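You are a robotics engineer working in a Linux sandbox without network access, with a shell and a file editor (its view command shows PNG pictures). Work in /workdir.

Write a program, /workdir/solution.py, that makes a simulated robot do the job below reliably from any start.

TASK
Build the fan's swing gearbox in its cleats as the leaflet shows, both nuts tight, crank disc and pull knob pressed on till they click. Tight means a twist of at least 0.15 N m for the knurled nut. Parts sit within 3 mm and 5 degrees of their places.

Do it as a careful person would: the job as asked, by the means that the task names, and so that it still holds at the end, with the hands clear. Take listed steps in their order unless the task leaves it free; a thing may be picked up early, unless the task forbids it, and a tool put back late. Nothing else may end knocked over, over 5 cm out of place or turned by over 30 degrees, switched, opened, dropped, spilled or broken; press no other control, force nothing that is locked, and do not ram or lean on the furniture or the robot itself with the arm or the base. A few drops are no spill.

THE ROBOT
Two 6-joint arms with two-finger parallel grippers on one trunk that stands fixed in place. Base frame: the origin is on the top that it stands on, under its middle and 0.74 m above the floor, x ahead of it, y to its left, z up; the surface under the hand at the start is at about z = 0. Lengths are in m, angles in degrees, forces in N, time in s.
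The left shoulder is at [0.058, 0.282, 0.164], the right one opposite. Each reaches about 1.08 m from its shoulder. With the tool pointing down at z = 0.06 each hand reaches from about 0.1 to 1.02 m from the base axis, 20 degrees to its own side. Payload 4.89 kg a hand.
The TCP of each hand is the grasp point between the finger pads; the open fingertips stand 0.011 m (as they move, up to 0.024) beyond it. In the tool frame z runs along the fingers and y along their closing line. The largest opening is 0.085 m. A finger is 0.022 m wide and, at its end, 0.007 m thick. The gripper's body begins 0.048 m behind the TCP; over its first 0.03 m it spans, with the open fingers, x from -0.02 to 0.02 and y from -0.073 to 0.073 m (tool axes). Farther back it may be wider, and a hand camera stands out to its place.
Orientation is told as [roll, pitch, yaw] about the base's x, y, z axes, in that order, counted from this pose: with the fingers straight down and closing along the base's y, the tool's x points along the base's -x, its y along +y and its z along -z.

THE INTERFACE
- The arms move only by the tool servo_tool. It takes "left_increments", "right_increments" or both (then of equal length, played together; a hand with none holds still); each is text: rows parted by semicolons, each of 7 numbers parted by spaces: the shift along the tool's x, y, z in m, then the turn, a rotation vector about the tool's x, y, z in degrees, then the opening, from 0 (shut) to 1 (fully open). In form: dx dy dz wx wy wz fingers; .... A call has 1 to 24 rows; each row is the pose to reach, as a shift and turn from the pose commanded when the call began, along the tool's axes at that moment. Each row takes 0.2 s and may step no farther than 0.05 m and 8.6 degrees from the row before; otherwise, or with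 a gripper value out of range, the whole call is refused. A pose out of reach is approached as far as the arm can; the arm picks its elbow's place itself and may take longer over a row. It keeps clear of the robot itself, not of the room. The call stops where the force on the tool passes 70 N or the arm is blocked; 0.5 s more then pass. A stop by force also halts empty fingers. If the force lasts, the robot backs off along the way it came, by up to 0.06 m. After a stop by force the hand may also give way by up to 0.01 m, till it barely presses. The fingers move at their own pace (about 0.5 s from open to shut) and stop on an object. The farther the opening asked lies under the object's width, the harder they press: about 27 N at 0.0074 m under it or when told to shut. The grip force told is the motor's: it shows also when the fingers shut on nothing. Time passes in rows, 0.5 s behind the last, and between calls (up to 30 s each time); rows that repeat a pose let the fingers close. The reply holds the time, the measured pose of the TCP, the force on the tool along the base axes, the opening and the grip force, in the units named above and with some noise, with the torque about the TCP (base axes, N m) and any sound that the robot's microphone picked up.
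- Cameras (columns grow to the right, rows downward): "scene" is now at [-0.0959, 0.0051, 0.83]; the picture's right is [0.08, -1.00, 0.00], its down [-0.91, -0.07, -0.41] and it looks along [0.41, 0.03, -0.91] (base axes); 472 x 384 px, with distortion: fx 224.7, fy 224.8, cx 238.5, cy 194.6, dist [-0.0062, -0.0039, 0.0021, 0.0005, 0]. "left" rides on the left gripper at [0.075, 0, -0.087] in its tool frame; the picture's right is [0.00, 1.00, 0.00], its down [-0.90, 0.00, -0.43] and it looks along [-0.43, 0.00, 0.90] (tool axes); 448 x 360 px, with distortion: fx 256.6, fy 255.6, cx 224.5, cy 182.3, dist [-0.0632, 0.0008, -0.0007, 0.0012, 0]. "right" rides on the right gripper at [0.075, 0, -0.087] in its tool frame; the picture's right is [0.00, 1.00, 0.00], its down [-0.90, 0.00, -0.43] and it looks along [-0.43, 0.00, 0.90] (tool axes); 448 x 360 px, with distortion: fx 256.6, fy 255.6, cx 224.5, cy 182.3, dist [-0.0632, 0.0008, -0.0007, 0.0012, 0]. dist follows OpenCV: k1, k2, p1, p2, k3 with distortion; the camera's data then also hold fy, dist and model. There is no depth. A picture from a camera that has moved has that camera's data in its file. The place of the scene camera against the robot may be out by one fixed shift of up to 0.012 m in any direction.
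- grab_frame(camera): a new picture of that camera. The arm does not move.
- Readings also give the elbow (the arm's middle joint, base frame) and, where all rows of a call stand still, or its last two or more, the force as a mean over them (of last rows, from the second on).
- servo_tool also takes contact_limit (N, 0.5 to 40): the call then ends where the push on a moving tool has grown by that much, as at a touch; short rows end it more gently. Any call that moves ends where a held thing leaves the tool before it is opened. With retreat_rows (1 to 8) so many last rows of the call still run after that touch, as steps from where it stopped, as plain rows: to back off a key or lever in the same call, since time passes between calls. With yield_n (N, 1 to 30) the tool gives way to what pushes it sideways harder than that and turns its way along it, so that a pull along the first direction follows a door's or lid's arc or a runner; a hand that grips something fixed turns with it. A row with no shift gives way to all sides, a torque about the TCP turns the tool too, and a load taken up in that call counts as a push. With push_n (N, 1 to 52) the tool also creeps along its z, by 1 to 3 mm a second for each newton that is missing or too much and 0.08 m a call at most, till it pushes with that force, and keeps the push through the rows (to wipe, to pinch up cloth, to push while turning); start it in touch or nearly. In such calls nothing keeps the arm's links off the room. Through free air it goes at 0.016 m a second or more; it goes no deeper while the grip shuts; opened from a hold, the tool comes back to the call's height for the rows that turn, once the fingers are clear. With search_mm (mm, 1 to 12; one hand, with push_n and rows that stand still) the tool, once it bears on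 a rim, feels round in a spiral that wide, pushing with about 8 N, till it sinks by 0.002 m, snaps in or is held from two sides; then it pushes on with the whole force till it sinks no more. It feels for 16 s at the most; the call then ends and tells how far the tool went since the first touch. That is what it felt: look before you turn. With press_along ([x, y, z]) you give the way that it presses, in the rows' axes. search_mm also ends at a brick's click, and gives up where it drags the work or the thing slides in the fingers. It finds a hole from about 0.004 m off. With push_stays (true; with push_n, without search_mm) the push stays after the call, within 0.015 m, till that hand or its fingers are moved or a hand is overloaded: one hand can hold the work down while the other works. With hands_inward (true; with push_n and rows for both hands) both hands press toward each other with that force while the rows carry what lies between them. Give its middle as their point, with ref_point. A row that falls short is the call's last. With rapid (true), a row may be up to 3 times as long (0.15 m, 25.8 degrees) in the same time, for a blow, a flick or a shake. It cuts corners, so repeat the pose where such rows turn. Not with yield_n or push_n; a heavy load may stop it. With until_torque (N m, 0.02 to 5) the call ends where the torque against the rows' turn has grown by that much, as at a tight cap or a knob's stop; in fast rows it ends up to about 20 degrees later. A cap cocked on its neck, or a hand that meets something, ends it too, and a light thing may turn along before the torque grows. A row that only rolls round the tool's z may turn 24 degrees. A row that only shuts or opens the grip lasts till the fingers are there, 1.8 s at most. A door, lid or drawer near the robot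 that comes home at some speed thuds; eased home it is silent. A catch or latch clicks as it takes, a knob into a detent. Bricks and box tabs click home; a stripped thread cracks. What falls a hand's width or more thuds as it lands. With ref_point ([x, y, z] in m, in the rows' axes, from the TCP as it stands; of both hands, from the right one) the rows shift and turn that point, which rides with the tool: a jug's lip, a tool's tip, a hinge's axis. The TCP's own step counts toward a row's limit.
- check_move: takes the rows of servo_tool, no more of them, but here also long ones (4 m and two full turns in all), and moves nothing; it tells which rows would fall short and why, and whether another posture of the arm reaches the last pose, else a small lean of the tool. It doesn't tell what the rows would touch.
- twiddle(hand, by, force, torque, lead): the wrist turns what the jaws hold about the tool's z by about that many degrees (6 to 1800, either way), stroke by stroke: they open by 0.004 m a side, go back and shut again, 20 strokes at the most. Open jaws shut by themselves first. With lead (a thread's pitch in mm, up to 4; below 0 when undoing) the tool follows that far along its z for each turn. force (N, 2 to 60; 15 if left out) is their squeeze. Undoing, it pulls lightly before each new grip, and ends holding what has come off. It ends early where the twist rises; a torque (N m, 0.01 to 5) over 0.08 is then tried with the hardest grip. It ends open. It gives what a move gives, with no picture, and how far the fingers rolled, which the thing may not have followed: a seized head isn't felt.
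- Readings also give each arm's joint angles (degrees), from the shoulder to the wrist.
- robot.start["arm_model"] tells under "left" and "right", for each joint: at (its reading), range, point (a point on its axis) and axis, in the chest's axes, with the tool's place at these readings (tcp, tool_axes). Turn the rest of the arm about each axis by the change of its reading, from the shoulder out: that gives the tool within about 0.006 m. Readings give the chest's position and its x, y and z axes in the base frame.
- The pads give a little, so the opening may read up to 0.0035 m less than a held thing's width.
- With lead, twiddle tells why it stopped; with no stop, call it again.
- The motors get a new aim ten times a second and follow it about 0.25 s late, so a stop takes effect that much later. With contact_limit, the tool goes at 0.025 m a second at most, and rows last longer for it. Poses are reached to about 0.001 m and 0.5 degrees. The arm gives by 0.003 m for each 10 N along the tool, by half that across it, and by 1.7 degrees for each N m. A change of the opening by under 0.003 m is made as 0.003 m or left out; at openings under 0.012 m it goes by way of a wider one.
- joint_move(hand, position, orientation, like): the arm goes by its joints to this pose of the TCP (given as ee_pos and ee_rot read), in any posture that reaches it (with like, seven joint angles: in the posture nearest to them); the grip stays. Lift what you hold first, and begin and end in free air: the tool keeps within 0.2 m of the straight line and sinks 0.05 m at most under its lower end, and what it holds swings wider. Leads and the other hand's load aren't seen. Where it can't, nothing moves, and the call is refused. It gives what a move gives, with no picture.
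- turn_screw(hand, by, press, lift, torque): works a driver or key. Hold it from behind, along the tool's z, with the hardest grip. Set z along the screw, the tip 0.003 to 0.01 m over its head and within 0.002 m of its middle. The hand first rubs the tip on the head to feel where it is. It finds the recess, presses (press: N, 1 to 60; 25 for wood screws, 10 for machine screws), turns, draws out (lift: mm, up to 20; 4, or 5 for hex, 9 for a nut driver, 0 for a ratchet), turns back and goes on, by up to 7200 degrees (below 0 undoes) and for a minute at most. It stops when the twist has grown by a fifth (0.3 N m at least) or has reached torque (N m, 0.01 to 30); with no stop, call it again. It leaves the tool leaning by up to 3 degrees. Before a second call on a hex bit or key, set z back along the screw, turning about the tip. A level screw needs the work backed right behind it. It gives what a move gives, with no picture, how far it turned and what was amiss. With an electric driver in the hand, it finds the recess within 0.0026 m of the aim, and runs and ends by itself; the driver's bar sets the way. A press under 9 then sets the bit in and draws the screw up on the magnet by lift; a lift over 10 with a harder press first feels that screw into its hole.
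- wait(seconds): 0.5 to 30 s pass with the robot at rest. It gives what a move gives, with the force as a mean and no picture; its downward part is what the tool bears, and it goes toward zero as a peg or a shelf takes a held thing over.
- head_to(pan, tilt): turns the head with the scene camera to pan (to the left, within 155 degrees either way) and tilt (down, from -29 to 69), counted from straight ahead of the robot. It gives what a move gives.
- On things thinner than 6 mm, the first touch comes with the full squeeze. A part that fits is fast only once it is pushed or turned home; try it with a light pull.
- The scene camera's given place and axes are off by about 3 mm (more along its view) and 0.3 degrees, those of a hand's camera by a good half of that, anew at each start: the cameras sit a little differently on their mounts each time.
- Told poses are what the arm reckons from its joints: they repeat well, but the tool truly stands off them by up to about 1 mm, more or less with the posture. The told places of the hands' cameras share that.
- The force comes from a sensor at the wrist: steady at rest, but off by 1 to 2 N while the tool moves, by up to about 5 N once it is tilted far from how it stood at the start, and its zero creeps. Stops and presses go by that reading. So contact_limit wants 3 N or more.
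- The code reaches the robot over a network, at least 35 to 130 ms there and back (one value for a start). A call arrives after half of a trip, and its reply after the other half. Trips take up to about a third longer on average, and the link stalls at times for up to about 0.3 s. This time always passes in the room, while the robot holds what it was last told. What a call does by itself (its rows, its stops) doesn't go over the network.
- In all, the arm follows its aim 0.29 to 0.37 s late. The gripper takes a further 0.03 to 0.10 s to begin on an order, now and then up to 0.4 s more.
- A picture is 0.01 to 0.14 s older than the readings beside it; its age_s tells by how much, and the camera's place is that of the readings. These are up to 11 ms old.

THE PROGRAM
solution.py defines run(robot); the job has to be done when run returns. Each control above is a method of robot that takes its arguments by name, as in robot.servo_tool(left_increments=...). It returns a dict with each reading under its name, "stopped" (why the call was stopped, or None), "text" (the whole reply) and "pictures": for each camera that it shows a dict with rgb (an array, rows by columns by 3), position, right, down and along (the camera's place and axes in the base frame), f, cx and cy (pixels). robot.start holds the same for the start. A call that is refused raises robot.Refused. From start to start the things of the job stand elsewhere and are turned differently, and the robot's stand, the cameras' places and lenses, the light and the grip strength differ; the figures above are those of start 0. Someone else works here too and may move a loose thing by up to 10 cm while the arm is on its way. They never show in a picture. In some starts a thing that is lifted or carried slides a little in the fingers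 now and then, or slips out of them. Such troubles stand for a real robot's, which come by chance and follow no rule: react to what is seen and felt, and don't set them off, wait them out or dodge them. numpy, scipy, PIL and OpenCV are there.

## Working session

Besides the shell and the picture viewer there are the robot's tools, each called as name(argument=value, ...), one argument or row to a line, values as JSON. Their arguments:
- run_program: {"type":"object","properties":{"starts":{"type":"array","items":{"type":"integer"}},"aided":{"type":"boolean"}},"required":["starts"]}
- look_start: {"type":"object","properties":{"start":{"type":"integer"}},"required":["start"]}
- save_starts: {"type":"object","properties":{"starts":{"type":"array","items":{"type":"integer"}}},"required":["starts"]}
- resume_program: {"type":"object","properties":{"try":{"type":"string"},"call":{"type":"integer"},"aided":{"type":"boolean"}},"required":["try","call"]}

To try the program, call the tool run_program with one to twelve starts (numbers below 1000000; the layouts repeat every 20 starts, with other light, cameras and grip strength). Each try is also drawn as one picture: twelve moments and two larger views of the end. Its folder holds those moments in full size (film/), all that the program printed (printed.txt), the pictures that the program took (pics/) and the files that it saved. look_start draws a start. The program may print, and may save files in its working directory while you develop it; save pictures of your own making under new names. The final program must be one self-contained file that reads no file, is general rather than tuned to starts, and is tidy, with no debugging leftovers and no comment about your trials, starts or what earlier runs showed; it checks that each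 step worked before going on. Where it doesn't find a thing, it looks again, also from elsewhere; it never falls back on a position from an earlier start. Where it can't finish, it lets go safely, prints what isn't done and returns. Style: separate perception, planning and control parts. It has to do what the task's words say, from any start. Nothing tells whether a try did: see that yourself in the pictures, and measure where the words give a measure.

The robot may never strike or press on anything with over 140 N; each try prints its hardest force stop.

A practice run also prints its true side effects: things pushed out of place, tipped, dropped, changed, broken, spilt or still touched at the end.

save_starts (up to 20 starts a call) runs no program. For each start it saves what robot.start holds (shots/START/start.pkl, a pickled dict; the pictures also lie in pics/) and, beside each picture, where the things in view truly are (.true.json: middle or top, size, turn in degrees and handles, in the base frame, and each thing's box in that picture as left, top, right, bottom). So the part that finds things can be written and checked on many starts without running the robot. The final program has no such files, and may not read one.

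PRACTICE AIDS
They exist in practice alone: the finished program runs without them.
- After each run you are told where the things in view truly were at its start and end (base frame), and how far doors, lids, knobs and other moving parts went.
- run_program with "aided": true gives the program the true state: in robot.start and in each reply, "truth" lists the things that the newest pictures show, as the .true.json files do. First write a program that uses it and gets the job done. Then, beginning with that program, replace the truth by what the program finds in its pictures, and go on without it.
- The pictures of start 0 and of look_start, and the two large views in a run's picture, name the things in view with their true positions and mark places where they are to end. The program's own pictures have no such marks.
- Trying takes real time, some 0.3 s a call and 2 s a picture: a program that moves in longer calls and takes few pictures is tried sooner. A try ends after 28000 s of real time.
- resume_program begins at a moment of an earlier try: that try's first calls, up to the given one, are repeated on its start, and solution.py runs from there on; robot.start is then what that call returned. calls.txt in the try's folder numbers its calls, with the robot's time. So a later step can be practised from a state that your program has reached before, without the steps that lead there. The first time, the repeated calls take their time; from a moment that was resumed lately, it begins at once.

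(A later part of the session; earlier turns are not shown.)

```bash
        for pick, spare, cost in pick_options(part, body, at_pick, width, holding_poses(part, body, width, tip, lean)):
            wanted = wrapped(bench.seat(step).yaw - body.pose.yaw, part.period) if part.period else 0
            put_yaw = np.clip(tool_yaw(pick) + wanted, -MAX_YAW, MAX_YAW)
            goal = placed(*spot, body.pose.yaw + put_yaw - tool_yaw(pick))
            grasp = Grasp(pick, pick.inverse() @ body.pose, goal, width, spare, cost)
            if at_spot.clearance(grasp.put, width, width + PICK_SPARE) >= MIN_CLEARANCE:
                grasps.append(grasp)
    return sorted(grasps, key=lambda grasp: grasp.cost)


''')
open('dev/src/6_job.py','w').write('''# ======================================================================================================================
# The job
# ======================================================================================================================

NUT_PITCH = 0.8
NUT_TORQUE = 0.25
SEAT_PUSH = 14.0
TRIES = 8
FEELING = [(0, 0), (0, 0), (1, 0), (-1, 0), (0, 1), (0, -1), (2, 1), (-2, -1), (-1, 2), (1, -2), (2, -1), (-2, 1)]


class Builder:
    """Works through the leaflet, one arm at a time; the other waits over its end of the board."""

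    def __init__(self, robot):
        self.arms = [Arm(robot, "left"), Arm(robot, "right")]
        self.arm = None
        self.bench = None
        self.frames = {}    # for each arm, where it reckons the cleats to be
        self.held = None    # the part in the fingers, in the tool's frame
        self.done = []

    # ---- Getting about

    @property
    def floor(self):
        return max(body.top for body in self.bench.bodies()) + HEADROOM

    def route(self, goal, start=None):
        """A way to the goal, over everything, that the arm can go; None if there is none."""
        arm, hanging = self.arm, hand(round(min(self.arm.width, FULLY_OPEN))).corners
        if self.held:
            hanging = np.vstack([hanging, self.held.pose(self.held.shape.corners)])
        return next((way for way in routes(arm.aim, goal, hanging, self.floor) if arm.reaches(*way)), None)

    def travel(self, goal):
        way = self.route(goal)
        return way is not None and not self.arm.move(*way)

    def park(self):
        side = self.bench.cleats.pose.p[1] + self.arm.sign * 300
        if not any(self.travel(Pose(tool_axes(0), np.array([x, side, 300.0]))) for x in (430, 480, 380)):
            raise Unfinished(f"the {self.arm.side} arm cannot get out of the way")

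    def use(self, arm):
        if arm is not self.arm:
            if self.arm:
                self.park()
            self.arm = arm
            self.bench.shift_to(self.frames.get(arm, self.bench.cleats.pose))

    def arm_for(self, place):
        return self.arms[0 if place[1] > self.bench.case.pose.p[1] else 1]

    # ---- Looking

    def look(self):
        return self.arm.look(self.bench.spots(8))

    def look_at(self, target, yaws, distance=55, leans=(0, 15, 30)):
        """Pictures of a target from those of the yaws that the arm can reach."""
        if self.arm.opening < FULLY_OPEN:
            self.arm.set_fingers(FULLY_OPEN)
        yaws = sorted(yaws, reverse=tool_yaw(self.arm.aim) > 0)
        return [self.look() for yaw in yaws
                if any(self.travel(pose) for pose in view_poses(target, yaw, distance, self.floor, leans))]

    def survey(self):
        """Pictures of the working arm's half of the board."""
        frame, views = self.bench.cleats.pose, []
        toward = self.arm.sign * np.sign(frame.R[1, 0])
        for x, y, yaw in ((70, 50, 0), (100, 160, -30), (210, 140, 40), (225, 45, 0), (160, 40, -60)):
            views += self.look_at(frame([toward * x, y, 0]), [yaw * self.arm.sign], 170, (8, 20, 30))
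        return views

    def find_bench(self):
        """Looks down from high up, farther and farther out, till the case shows."""
        table, views = grid(placed(z=20), (150, 600), (-280, 280), 8), []
        for arm in self.arms:
            arm.set_fingers(FULLY_OPEN)
        for x, y in ((300, 220), (450, 130), (300, 60), (520, 300)):
            for arm in self.arms:
                aside = Pose(tool_axes(0), np.array([430, arm.sign * 290, max(320, arm.pose.p[2])]))
                if arm.reaches(aside):
                    arm.move(aside)
            for arm in self.arms:
                aside, pose = arm.aim, Pose(tool_axes(0, (0, 15, 0)), np.array([x, arm.sign * y, 310.0]))
                if arm.reaches(pose) and not arm.move(pose):
                    views.append(arm.look(table))
                    arm.move(aside)
            pose = find_case(views) if views else None
            if pose:
                return Bench(pose)
        raise Unfinished("the case was not found")

    def feel_board(self):
        """The board's height, by a touch of the shut fingers on a bare spot."""
        arm, bench = self.arm, self.bench
        arm.set_fingers(0)
        for spot in free_spots(bench, bench.case.pose([0, 0, 0]) + [60, arm.sign * 30, 0], 15):
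            if self.travel(Pose(tool_axes(0), spot + (fingertip(0) + 40) * UP)):
                touched = arm.descend(34, 5, step=3) or arm.descend(12, 4, step=0.7)
                height = arm.pose.p[2] - fingertip(0)
                arm.rise(70, step=20)
                if touched and abs(height - bench.level) < 3:
                    return height
        raise Unfinished("the board is not where it seemed")

    def prepare(self):
        """Finds the case and the parts, and calibrates each arm with its camera."""
        self.bench = bench = self.find_bench()
        for arm in self.arms[::-1]:
            self.use(arm)
            views = self.look_at(bench.case.pose([0, 0, 15]), (-70, 0, 70), 90)
            views += self.look_at(bench.case.pose([0, 0, 15]), (0,), 105, (22,))
            bench.shift_to(calibrate(views, bench.case.pose))
            wide = self.survey()
            bench.shift_to(calibrate(views + wide, bench.case.pose))
            bench.discover(wide)
            self.frames[arm] = calibrate(views + wide, bench.case.pose, self.feel_board())
            bench.shift_to(self.frames[arm])

    def locate(self, step):
        """Measures the step's part from close by, searching ever more widely if it is not where it was."""
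        bench = self.bench
        for attempt in range(5):
            if step in bench.loose:
                place = bench.loose[step].centre
                self.use(self.arm_for(place))
                views = self.look_at(place, (-50, 0, 50))
                if views and bench.confirm(views, step):
                    return
            else:
                self.use(self.arm if attempt < 3 else self.arms[self.arm is self.arms[0]])
                views = self.survey()
            bench.loose.pop(step, None)
            if views:
                bench.discover(views)
        raise Unfinished(f"the {step.part.name} was not found")

    def inspect(self):
        views = self.look_at(self.bench.case.pose([0, 0, 25]), (-50, 0, 50))
        if not views:
            raise Unfinished("the case cannot be looked at")
        self.bench.follow_case(views)
        return views

    # ---- Handling

    def first_in_reach(self, grasps):
        """The first of the grasps whose pick and put the working arm reaches."""
        known = {}

        def in_reach(pose):
            key = tuple(np.round([*pose.p / 10, *pose.R[:2].ravel() * 10]))
            if key not in known:
                known[key] = self.route(pose) is not None
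            return known[key]

        return next((grasp for grasp in grasps if in_reach(grasp.pick) and in_reach(grasp.put)), None)

    def holds(self, width):
        return abs(self.arm.width - width) < 2.8

    def let_go(self, width):
        self.arm.set_fingers(width + RELEASE_SPARE)
        self.held = None
        self.arm.rise(12, step=3)
        self.arm.rise(max(0, self.floor + fingertip(0) - self.arm.pose.p[2]), step=20)

    def take(self, step, grasp):
        """Takes the part and lifts it. False if it was not there to be taken."""
        arm, part, body = self.arm, step.part, self.bench.loose[step]
        arm.set_fingers(grasp.width + grasp.spare)
        above = grasp.pick.at_height(max(self.floor + fingertip(0), grasp.pick.p[2] + 10))
        if not self.travel(above):
            return False
        if arm.descend(above.p[2] - grasp.pick.p[2] - 1, 6, step=3) or not arm.settle(grasp.pick, grasp.hold.p):
            self.let_go(arm.opening - RELEASE_SPARE)
            return False
        hold = arm.pose.inverse() @ body.pose
        arm.set_fingers(grasp.width - 9)
        if not self.holds(grasp.width):
            self.let_go(max(arm.width, grasp.width))
            return False
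        if part.across is not None:  # Flat faces square up between the pads.
            hold = Pose(grasp.hold.R, hold.p)
        self.held = Body(part.shape, hold.shifted([0, -hold([0, 0, part.tip])[1], 0]))
        del self.bench.loose[step]
        return not arm.rise(12, step=3) and not arm.move(arm.aim.shifted(15 * UP)) and self.holds(grasp.width)

    def gauge(self, part):
        """Measures the part in the fingers anew. False if it does not show where it should."""
        hold, support = measure_hold(self.look(), part, self.held.pose)
        self.held.pose = hold
        return support > 0.25

    def lower(self, step, grasp):
        """Lowers the held part onto its seat, feeling round where it does not go in at once."""
        arm, part = self.arm, step.part
        rest = grasp.goal.shifted(part.proud * UP)
        over = part.lead - part.proud + 3
        if not self.gauge(part) or not self.travel(rest.shifted((over + 8) * UP) @ self.held.pose.inverse()):
            return False
        for x, y in FEELING:
            if not self.holds(grasp.width) or not self.gauge(part):
                return False
            hold = self.held.pose
            arm.settle(rest.shifted([x, y, over]) @ hold.inverse(), hold.p)
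            arm.descend(over + 1.5, SEAT_PUSH, step=1 if over < 22 else 1.5)
            left = arm.pose(hold.p)[2] - rest.p[2]
            if left < 1.3:
                return self.holds(grasp.width)
            arm.rise(over + 2 - left, step=3)
        return False

    def set_down(self, step, goal, width):
        """Sets the held part down on the board by touch."""
        arm, hold = self.arm, self.held.pose
        if not self.travel(goal.shifted(25 * UP) @ hold.inverse()):
            return False
        arm.descend(18, 5, step=3) or arm.descend(15, 4)
        self.bench.loose[step] = Body(step.part.shape, placed(*arm.pose(hold.p)[:2], self.bench.level, goal.yaw))
        self.let_go(width + PICK_SPARE - RELEASE_SPARE)
        return True

    def put_aside(self, step, width):
        """Frees the hand, which may still hold the step's part."""
        if self.held and self.holds(width):
            pose = self.arm.pose @ self.held.pose
            for spot in free_spots(self.bench, pose.p + [80, self.arm.sign * 40, 0], self.held.shape.radius):
                if self.set_down(step, placed(*spot, pose.yaw), width):
                    return
            raise Unfinished(f"there is no place to set the {step.part.name} down")
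        if self.held:
            self.let_go(width)

    def rearrange(self, step):
        """Moves a part that cannot go straight to its seat to a free spot, where it can be taken anew."""
        bench, body = self.bench, self.bench.loose[step]
        seat_in_reach = any(self.route(pose) for pose, _ in holding_poses(
            step.part, Body(step.part.shape, bench.seat(step)), step.part.width, step.part.tip))
        side = self.arm.sign if seat_in_reach else -self.arm.sign
        spots = free_spots(bench, bench.case.pose.p + [90, side * 70, 0], body.shape.radius, without=body)
        for spot in [spot for spot in spots if self.arm_for(spot).sign == side][:4]:
            grasp = self.first_in_reach(moving_grasps(bench, step, spot))
            if grasp:
                if not (self.take(step, grasp) and self.set_down(step, grasp.goal, grasp.width)):
                    self.put_aside(step, grasp.width)
                return
        raise Unfinished(f"the {step.part.name} cannot be taken where it lies")

    # ---- Fastening

    def tighten(self, step, proud):
        """Runs a nut down till it stops against the torque. False if it never does."""
        arm, part, seat = self.arm, step.part, self.bench.seat(step)
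        for _ in range(6):
            tips = seat([0, 0, proud + part.tip])
            arm.settle(Pose(tool_axes(np.clip(tool_yaw(arm.aim), -90, 90)), tips + fingertip(part.width) * UP))
            rolled, stopped = arm.twiddle(1080, NUT_PITCH, NUT_TORQUE)
            proud = max(0.0, proud - rolled / 360 * NUT_PITCH)
            if stopped and "torque asked for" in stopped:
                return True
        return False

    def press(self, most):
        """Presses down by short steps till a part clicks, or the push reaches `most`."""
        arm, unloaded = self.arm, self.arm.force[2]
        for _ in range(int(most / 5) + 3):
            if arm.heard or arm.force[2] - unloaded > most:
                break
            arm.move(arm.aim.shifted(-2 * UP), step=1)
        arm.move(arm.aim.at_height(arm.pose.p[2]), step=2)
        return bool(arm.heard)

    def press_on_top(self, step):
        """Presses a part home with the shut fingertips, beside the crank pin where there is one."""
        top = self.bench.seat(step)([-4, 0, 13.8] if step.part is CRANK_DISC else [0, 0, 30])
        self.arm.set_fingers(0)
        axes = tool_axes(wrapped(self.bench.case.pose.yaw + 90, 180))
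        if not self.travel(Pose(axes, top + (fingertip(0) + 12) * UP)):
            return False
        clicked = self.arm.descend(14, 5) and self.press(40)
        self.arm.rise(30)
        return clicked

    def fasten(self, step):
        """Makes the lowered part fast, if it is one that is, and lets it go."""
        part, fast = step.part, True
        if part.fastening == "thread":
            self.arm.set_fingers(part.width + PICK_SPARE)
            self.held = None
            fast = self.tighten(step, part.proud)
            self.let_go(part.width + RELEASE_SPARE)
            return fast
        if part.fastening == "snap":
            fast = self.press(22)
        self.let_go(part.width)
        return fast or self.press_on_top(step)

    # ---- The steps

    def attempt(self, step):
        """One try at a step. True if the part ends on its seat."""
        bench, part = self.bench, step.part
        self.locate(step)
        grasp = self.first_in_reach(fitting_grasps(bench, step))
        if grasp is None:
            self.rearrange(step)
            return False
        self.arm.heard = ""
        if not (self.take(step, grasp) and self.lower(step, grasp)):
            self.put_aside(step, grasp.width)
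            return False
        bench.fitted[step] = Body(part.shape, bench.seat(step))
        fast = self.fasten(step)
        misfit = bench.misfit(self.inspect(), step)
        if fast and misfit and misfit[1] < 2 and misfit[2] < 4:
            return True
        raise Unfinished(f"the {part.name} does not sit right")

    def build(self):
        self.prepare()
        for step in LEAFLET:
            if not any(self.attempt(step) for _ in range(TRIES)):
                raise Unfinished(f"the {step.part.name} would not go on")
            self.done.append(step)
            print(f"{step.part.name}: fitted")

    def withdraw(self):
        """Leaves the hands empty and clear of the work."""
        if self.held:
            self.put_aside(LEAFLET[len(self.done)], self.arm.width)
        if self.arm:
            self.park()


def run(robot):
    builder = Builder(robot)
    for stage in (builder.build, builder.withdraw):
        try:
            stage()
        except (Unfinished, robot.Refused) as trouble:
            print(f"Stopped: {trouble}.")
    left = [step.part.name for step in LEAFLET if step not in builder.done]
    print("Not done: " + ", ".join(left) + "." if left else "The gearbox is built.")
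''')
E
cat > dev/wrap.py <<'E'


# ---- development wrapper (logs pictures and truth)
import pickle as _pk, time as _tm
np.set_printoptions(precision=1,suppress=True,linewidth=200)
_L=open('log.txt','w')
def _say(*a): print('%4.0f v%03d'%(_R.last['t'],_R.n-1),*a,file=_L,flush=True)
class _Log:
    def __init__(s,r): s._r=r; s.start=r.start; s.Refused=r.Refused; s.n=0; s.last=r.start; s.truth=[]; s.calls=0; _pk.dump(r.start,open('start.pkl','wb'))
    def __getattr__(s,name):
        f=getattr(s._r,name)
        def call(**kw):
            s.calls+=1
            rep=f(**kw)
            if name=='grab_frame':
                c=kw['camera']; s.truth=rep.get('truth') or []
                _pk.dump({'pic':rep['pictures'][c],'side':c,'pos':s.last[c+'_ee_pos'],'rot':s.last[c+'_ee_rot'],'w':s.last[c+'_gripper_width'],'truth':s.truth,'t':s.last['t'],'call':s.calls,'mount':[(a.camera.mount.R,a.camera.mount.p) for a in _B.arms if a.side==c][0],'held':_B.held and (_B.held.pose.R,_B.held.pose.p)},open('v%03d.pkl'%s.n,'wb')); s.n+=1
            elif 'left_ee_pos' in rep:
                s.last=rep
                ex=[l[:150] for l in rep['text'].split('\n') if not l.startswith(('t:','left','right','chest','head','strokes')) and 'changed by as much as was asked' not in l]
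                if ex: _say('   >>',name,s.calls,ex)
            return rep
        return call
def _tr(name,near):
    T=[t for t in _R.truth if name in t['name']]
    if not T: return ''
    t=min(T,key=lambda t:np.hypot(*(np.array(t['centre'][:2])*1000-near[:2])))
    return ' TRUE %s z%d yaw %d tilt %d'%([round(v*1000) for v in t['centre'][:2]],round(t['foot_top_z'][0]*1000),t['yaw'],t['tilt'])
def _ps(p): return '%s yaw %.1f tilt %.1f'%(p.p,p.yaw,p.tilt)
def _hook(owner,name,after):
    f=owner[name] if isinstance(owner,dict) else getattr(owner,name)
    def g(*a,**k):
        r=f(*a,**k); after(r,*a,**k); return r
    if isinstance(owner,dict): owner[name]=g
    else: setattr(owner,name,g)
def _q(views,b,col,others): return 'e%.2f c%.2f b%.2f'%(edge_support(views,b,others),colour_share(views,col,b.pose(b.shape.core)[None])[0],bare_share(views,b.surroundings()[None])[0])
_hook(globals(),'calibrate',lambda r,v,*a:len(a)>1 and _say('calib',_ps(r),'was z %.1f'%a[0].p[2],(v[0].camera.told.inverse()@v[0].camera.mount).p,len(v)))
_hook(Bench,'discover',lambda r,s,v:_say('discover',{st.part.name.split()[-1]+str(i):b.pose.p[:2].round().astype(int).tolist() for i,(st,b) in enumerate(s.loose.items())}))
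_hook(Bench,'confirm',lambda r,s,v,st:_say('confirm',st.part.name,len(v),r and _ps(r.pose)+' '+_q(v,r,st.part.colour,s.bodies())+_tr(st.part.name,r.pose.p)))
_hook(Bench,'misfit',lambda r,s,v,st:_say('misfit',st.part.name,r and '%s %.1fdeg e%.2f'%((s.seat(st).inverse()@r[0].pose).p,r[2],edge_support(v,r[0],s.bodies(s.fitted.get(st)))),'case',(s.cleats.pose.inverse()@s.case.pose).p[:2],'%.1f'%wrapped(s.case.pose.yaw-s.cleats.pose.yaw,180),_tr(st.part.name,s.seat(st).p)))
_hook(globals(),'measure_hold',lambda r,v,part,h:_say('  hold d',r[0].p-h.p,rotation_vector(r[0].R@h.R.T),'e%.2f'%r[1],'est',_ps(v.tool@r[0]),_tr(part.name,v.tool.p)))
_hook(Builder,'take',lambda r,s,st,g:_say('take',r,'yaw %.0f -> %.0f'%(tool_yaw(g.pick),tool_yaw(g.put)),'hold',g.hold.p,'w %.1f'%s.arm.width,'call',_R.calls))
_hook(Arm,'descend',lambda r,s,d,l,step=1:l==SEAT_PUSH and _B.held and _say('  descend',r,'foot',(_B.bench.case.pose.inverse()@s.pose@_B.held.pose).p,'F',s.force))
for _n in('lower','fasten','rearrange','put_aside','press_on_top','tighten'): _hook(Builder,_n,lambda r,s,*a,_n=_n:(r is not True or _n=='press_on_top') and _say(_n,r,'call',_R.calls))
_init=Builder.__init__
def _i(s,r):
    global _B; _B=s; _init(s,r)
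Builder.__init__=_i
_run=run
def run(robot):
    global _R; _R=_Log(robot); t=_tm.time(); c=_tm.process_time()
    import io,contextlib
    out=io.StringIO()
    with contextlib.redirect_stdout(out): _run(_R)
    _say(out.getvalue().replace(': fitted\n',', ')); print(out.getvalue().split('fitted\n')[-1],'real %.0f cpu %.0f'%(_tm.time()-t,_tm.process_time()-c))
E
cat > dev/build.sh <<'E'
cd /workdir; if [ "$1" = clean ]; then cat dev/src/*.py > solution.py; else cat dev/src/*.py dev/wrap.py > solution.py; fi; python -m py_compile solution.py && (python -m pyflakes solution.py 2>/dev/null | head -5; true)
E
sh dev/build.sh; wc -l solution.py
```

```text
1371 solution.py
```

run_program(
  starts=[4],
  aided=true,
)

```text
start 4: the program ran to its end; ended at 826 s after 726 calls; force stops 0; side effects: none; picture: runs/017_start4/film.png
truly, at the start (base frame, m): worm shaft middle [0.227, 0.085, 0.039], turned -90.0 degrees; bearing block middle [0.207, 0.15, 0.03], turned -90.0 degrees; bearing block middle [0.262, 0.15, 0.03], turned -90.0 degrees; large crank gear middle [0.322, 0.09, 0.047], turned -90.0 degrees; pinion spindle middle [0.327, 0.16, 0.05], turned -90.0 degrees; worm wheel middle [0.217, 0.22, 0.032], turned -90.0 degrees; clutch ring middle [0.287, 0.22, 0.028], turned -90.0 degrees; gearbox cover middle [0.317, -0.185, 0.039], turned -90.0 degrees; knurled nut middle [0.207, -0.285, 0.031], turned -90.0 degrees; knurled nut middle [0.267, -0.285, 0.031], turned -90.0 degrees; crank disc middle [0.217, -0.16, 0.035], turned -90.0 degrees; pull knob middle [0.217, -0.22, 0.04], turned -90.0 degrees; leaflet middle [0.597, -0.035, 0.133], turned -90.0 degrees; blue job board middle [0.327, -0.035, 0.02], turned -90.0 degrees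; gear case middle [0.242, -0.035, 0.05], turned -90.0 degrees
truly, at the end (base frame, m): worm shaft middle [0.242, -0.004, 0.044], turned -90.0 degrees; large crank gear middle [0.242, -0.053, 0.053], turned -90.0 degrees; gearbox cover middle [0.242, -0.035, 0.051], turned -91.0 degrees; knurled nut middle [0.325, -0.113, 0.031], turned -90.0 degrees; knurled nut middle [0.241, -0.09, 0.072], turned -119.0 degrees; crank disc middle [0.217, -0.16, 0.035], turned -90.0 degrees; pull knob middle [0.217, -0.22, 0.04], turned -90.0 degrees; blue work shorts middle [0.49, -0.547, 0.004], its own corners (two of the hem, then the upper outer ends) [[0.254, -0.363, 0.002], [0.253, -0.374, 0.008], [0.731, -0.492, 0.007], [0.731, -0.488, -0.002]], the middle of its top edge [0.73, -0.687, 0.0], 53% lying open; leaflet middle [0.597, -0.035, 0.133], turned -90.0 degrees; blue job board middle [0.327, -0.035, 0.02], turned -90.0 degrees; gear case middle [0.242, -0.035, 0.05], turned -91.0 degrees
Stopped: the knurled nut was not found.
Not done: knurled nut, crank disc, pull knob.
 real 827 cpu 27
```

```bash
cd /workdir; r=$(ls -d runs/* | tail -1); cut -c1-200 $r/log.txt | head -120
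```

```text
  42 v010 discover {'cover0': [317, -185], 'knob1': [217, -220], 'disc2': [217, -160], 'nut3': [267, -285], 'nut4': [207, -285]}
  64 v010 calib [242.1 -35.1  24.1] yaw -90.0 tilt 0.0 was z 24.0 [ 0.2  0.7 -1.5] 9
  96 v019 discover {'cover0': [318, -185], 'knob1': [218, -220], 'disc2': [218, -160], 'nut3': [268, -285], 'nut4': [208, -285], 'shaft5': [227, 85], 'gear6': [322, 90], 'wheel7': [217, 220], 'block8'
 113 v019 calib [242.3 -35.1  23.9] yaw -90.0 tilt 0.0 was z 24.6 [-2.   0.1  0.3] 9
 124 v022 confirm worm shaft 3 [226.8  85.1  32.7] yaw 90.1 tilt 0.0 e0.61 c0.69 b0.75 TRUE [227, 85] z33 yaw -90 tilt 0
 140 v022 take True yaw -90 -> -90 hold [ 0.   0.  16.8] w 72.0 call 102
 140 v023   hold d [-0.3  0.1  0. ] [-0.9  0.1  0.2] e0.56 est [226.4  85.2  59.7] yaw 89.8 tilt 0.8  TRUE [226, 85] z59 yaw -90 tilt 0
 143 v024   hold d [ 0.2 -0.1  0. ] [ 0.7 -0.1 -0.2] e0.60 est [241.8  -3.1  54.7] yaw 90.0 tilt 0.7  TRUE [242, -3] z54 yaw -90 tilt 1
 147 v024   descend False foot [-31.6  -0.3  13.6] F [0.3 0.5 2.6]
 161 v027 misfit worm shaft [ 0.1 -0.   0.4] 0.8deg e0.70 case [-0.  -0.1] 0.0  TRUE [242, -4] z38 yaw -90 tilt 0
 169 v030 confirm bearing block 3 [262.2 150.3  24. ] yaw 90.0 tilt 0.0 e0.68 c0.70 b0.94 TRUE [262, 150] z24 yaw -90 tilt 0
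 183 v030 take True yaw 0 -> 0 hold [ 0.   0.  26.8] w 22.8 call 140
 183 v031   hold d [ 0. -0.  0.] [ 0.1  0.6 -0. ] e0.83 est [262.1 150.3  51.1] yaw 90.0 tilt 0.7  TRUE [262, 150] z51 yaw -90 tilt 0
 185 v032   hold d [0. 0. 0.] [0.  0.2 0.1] e0.73 est [260.7  -3.2  64.7] yaw 90.0 tilt 0.3  TRUE [261, -3] z65 yaw -90 tilt 1
 190 v032   descend False foot [-31.6  18.9  23.4] F [0.8 0.9 3.3]
 203 v035 misfit bearing block [-0.   0.3  0.5] 1.8deg e0.70 case [ 0.1 -0.1] 0.0  TRUE [261, -4] z47 yaw -90 tilt 0
 212 v038 confirm bearing block 3 [207.2 150.1  24. ] yaw 89.9 tilt 0.0 e0.68 c0.71 b0.94 TRUE [207, 150] z24 yaw -90 tilt 0
 226 v038 take True yaw -0 -> 0 hold [ 0.   0.  26.8] w 22.8 call 178
 226 v039   hold d [-0.2 -0.1 -0. ] [ 0.5 -0.9 -0.2] e0.75 est [207.3 149.9  50.9] yaw 90.1 tilt 0.9  TRUE [207, 150] z51 yaw -90 tilt 0
 228 v040   hold d [-0.3  0.  -0. ] [-0.6 -1.3  0.2] e0.81 est [223.   -3.2  64.7] yaw 90.0 tilt 1.4  TRUE [223, -3] z65 yaw -90 tilt 1
 232 v040   descend False foot [-31.4 -18.9  23.4] F [0.2 1.2 5.4]
 247 v043 misfit bearing block [-0.2  0.   0.3] 1.6deg e0.66 case [-0.1 -0.5] 0.2  TRUE [223, -4] z47 yaw -90 tilt 0
 255 v046 confirm large crank gear 3 [322.1  90.1  24. ] yaw -0.0 tilt 0.0 e0.53 c0.86 b0.96 TRUE [322, 90] z24 yaw -90 tilt 0
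 269 v046 take True yaw 0 -> 0 hold [ 0.   0.  42.1] w 14.1 call 216
 269 v047   hold d [-0.6 -0.3  0.2] [ 0.6 -1.2  0. ] e0.69 est [322.5  89.2  51. ] yaw -0.0 tilt 1.2  TRUE [322, 90] z51 yaw -90 tilt 0
 271 v048   hold d [0.2 0.1 0.1] [-0.1  0.3  0. ] e0.57 est [241.3 -53.1  57.4] yaw 0.0 tilt 0.4  TRUE [241, -53] z57 yaw -90 tilt 1
 278 v048   descend False foot [18.2 -0.3  6. ] F [1.  0.8 2.2]
 292 v051 misfit large crank gear [ 0.1 -0.1  0.7] 1.2deg e0.54 case [ 0.  -0.5] 0.0  TRUE [241, -53] z30 yaw -90 tilt 0
 306 v056 discover {'cover0': [318, -185], 'knob1': [217, -220], 'disc2': [217, -160], 'nut3': [268, -285], 'nut4': [208, -285], 'wheel5': [217, 220], 'ring6': [287, 220], 'spindle7': [327, 160]}
 314 v059 confirm pinion spindle 3 [327.1 160.   23.9] yaw 0.0 tilt 0.0 e0.63 c0.71 b1.00 TRUE [327, 160] z24 yaw -90 tilt 0
 327 v059 take True yaw 0 -> 0 hold [ 0.   0.  58.1] w 6.1 call 269
 327 v060   hold d [-0.1 -0.   0. ] [ 0.  -0.9  0. ] e0.69 est [326.9 159.7  50.7] yaw -0.0 tilt 0.8  TRUE [327, 160] z51 yaw -90 tilt 0
 329 v061   hold d [ 0.2  0.1 -0. ] [-0.1  0.3 -0. ] e0.70 est [240.8 -25.   48.8] yaw 0.0 tilt 0.5  TRUE [241, -25] z49 yaw -90 tilt 1
 335 v061   descend False foot [-9.9 -0.4  5. ] F [0.2 1.5 5.4]
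 349 v064 misfit pinion spindle [ 0.1 -0.6 -0.6] 0.4deg e0.57 case [ 0.2 -0.4] 0.0  TRUE [241, -25] z29 yaw -90 tilt 0
 358 v067 confirm worm wheel 3 [217.2 220.   24. ] yaw -0.0 tilt 0.0 e0.61 c0.72 b0.79 TRUE [217, 220] z24 yaw -90 tilt 0
 372 v067 take True yaw 0 -> 90 hold [-3.5  0.  34.6] w 16.0 call 308
 372 v068   hold d [ 0.2 -0.2  0.1] [ 0.6  0.2 -0. ] e0.64 est [217.  219.9  50.8] yaw -0.0 tilt 0.6  TRUE [217, 220] z51 yaw -90 tilt 2
 376 v069   hold d [-0.6 -0.1 -0.1] [ 0.4 -1.5 -0. ] e0.58 est [241.2 -25.   91.3] yaw 89.8 tilt 1.4  TRUE [241, -25] z91 yaw 0 tilt 1
 387 v069   descend False foot [-10.1   0.3  14.8] F [0.3 0.6 4.9]
 401 v072 misfit worm wheel [ 0.3  0.4 -0.1] 1.0deg e0.57 case [-0.  -0.4] 0.0  TRUE [242, -26] z39 yaw 0 tilt 0
 410 v075 confirm clutch ring 3 [287.  220.   23.9] yaw -0.0 tilt 0.0 e0.81 c0.75 b1.00 TRUE [287, 220] z24 yaw -90 tilt 0
 425 v075 take True yaw 0 -> -90 hold [ 3.5  0.  25.8] w 19.9 call 348
 425 v076   hold d [-0.6  0.1  0.1] [-1.3 -0.2  0. ] e0.65 est [287.8 220.5  50.5] yaw -0.0 tilt 1.3  TRUE [288, 220] z51 yaw -90 tilt 0
 429 v077   hold d [-0.5 -0.   0.1] [-0.6 -0.1  0. ] e0.70 est [241.4 -25.9  91.2] yaw -89.8 tilt 0.7  TRUE [241, -25] z92 yaw -180 tilt 1
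 437 v077   descend False foot [-9.4 -0.1 29.3] F [1.6 0.  0.8]
 451 v080 misfit clutch ring [-0.3 -0.  -0.2] 0.9deg e0.67 case [ 0.1 -0.6] -0.0  TRUE [242, -25] z54 yaw -180 tilt 0
 465 v083 confirm cover 3 [ 317.2 -185.    24.5] yaw -90.0 tilt 0.0 e0.88 c0.64 b0.65 TRUE [317, -185] z24 yaw -90 tilt 0
 479 v083 take True yaw 90 -> 90 hold [ 0.   0.  33.1] w 58.0 call 392
 479 v084   hold d [0.1 0.  0.3] [ 0.2 -0.4 -0.1] e0.90 est [ 316.9 -184.7   51.9] yaw -90.0 tilt 0.3  TRUE [317, -185] z51 yaw -90 tilt 0
 482 v085   hold d [0.  0.1 0.1] [-0.2  0.2 -0.1] e0.89 est [240.9 -35.4  73.6] yaw -90.0 tilt 0.3  TRUE [241, -35] z73 yaw -90 tilt 0
 490 v085   descend False foot [-0.1 -0.1 12.5] F [-0.6 -1.2  5.1]
 504 v088 misfit cover [-0.  -0.1  0.7] 0.1deg e0.81 case [-0.1 -0.4] 0.0  TRUE [241, -35] z36 yaw -90 tilt 0
 513 v091 confirm knurled nut 3 [ 267.1 -285.1   24. ] yaw -0.0 tilt 0.0 e0.67 c0.41 b0.98 TRUE [267, -285] z24 yaw -90 tilt 0
 528 v091 take True yaw 0 -> 0 hold [ 0.   0.  27.8] w 22.8 call 432
 528 v092   hold d [0.2 0.1 0. ] [ 0.  -0.4  0. ] e0.62 est [ 267.1 -285.3   50.8] yaw -0.0 tilt 0.4  TRUE [267, -285] z50 yaw -90 tilt 0
 530 v093   hold d [-0.2 -0.1  0. ] [ 0.5 -1.6  0. ] e0.62 est [241.8 -90.4  85.6] yaw -0.0 tilt 1.7  TRUE [242, -90] z85 yaw -90 tilt 0
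 534 v093   descend False foot [55.1 -0.1 47.1] F [-0.8 -0.6  6.8]
 598 v093    >> twiddle 441 ['fingers rolled: 1010.0']
 659 v093    >> twiddle 443 ['fingers rolled: 920.0']
 696 v093    >> twiddle 445 ['fingers rolled: 259.0', 'stopped: the twist at the wrist rose to the torque asked for']
 709 v096 misfit knurled nut [-0.4 -0.3  0.5] 1.7deg e0.71 case [-0.4  0.2] -0.6  TRUE [241, -90] z66 yaw -119 tilt 0
 718 v099 confirm knurled nut 3 [ 207.1 -285.    24.1] yaw -0.0 tilt 0.0 e0.68 c0.47 b0.99 TRUE [207, -285] z24 yaw -90 tilt 0
 749 v099 take True yaw -0 -> -0 hold [-1.   0.  27.8] w 22.8 call 655
 760 v099 rearrange None call 662
 770 v102 confirm knurled nut 3 None
 770 v102 discover {'knob0': [217, -220], 'disc1': [217, -160]}
 785 v107 discover {'knob0': [217, -220], 'disc1': [217, -160], 'nut2': [325, -113]}
 793 v110 confirm knurled nut 3 None
 793 v110 discover {'knob0': [217, -220], 'disc1': [217, -160]}
 811 v115 discover {'knob0': [217, -220], 'disc1': [217, -160], 'nut2': [325, -113]}
 823 v118 confirm knurled nut 3 None
 823 v118 discover {'knob0': [217, -220], 'disc1': [217, -160]}
 826 v118 worm shaft, bearing block, bearing block, large crank gear, pinion spindle, worm wheel, clutch ring, cover, knurled nut, Stopped: the knurled nut was not found.
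Not done: knurled nut, crank disc, pull knob.
```

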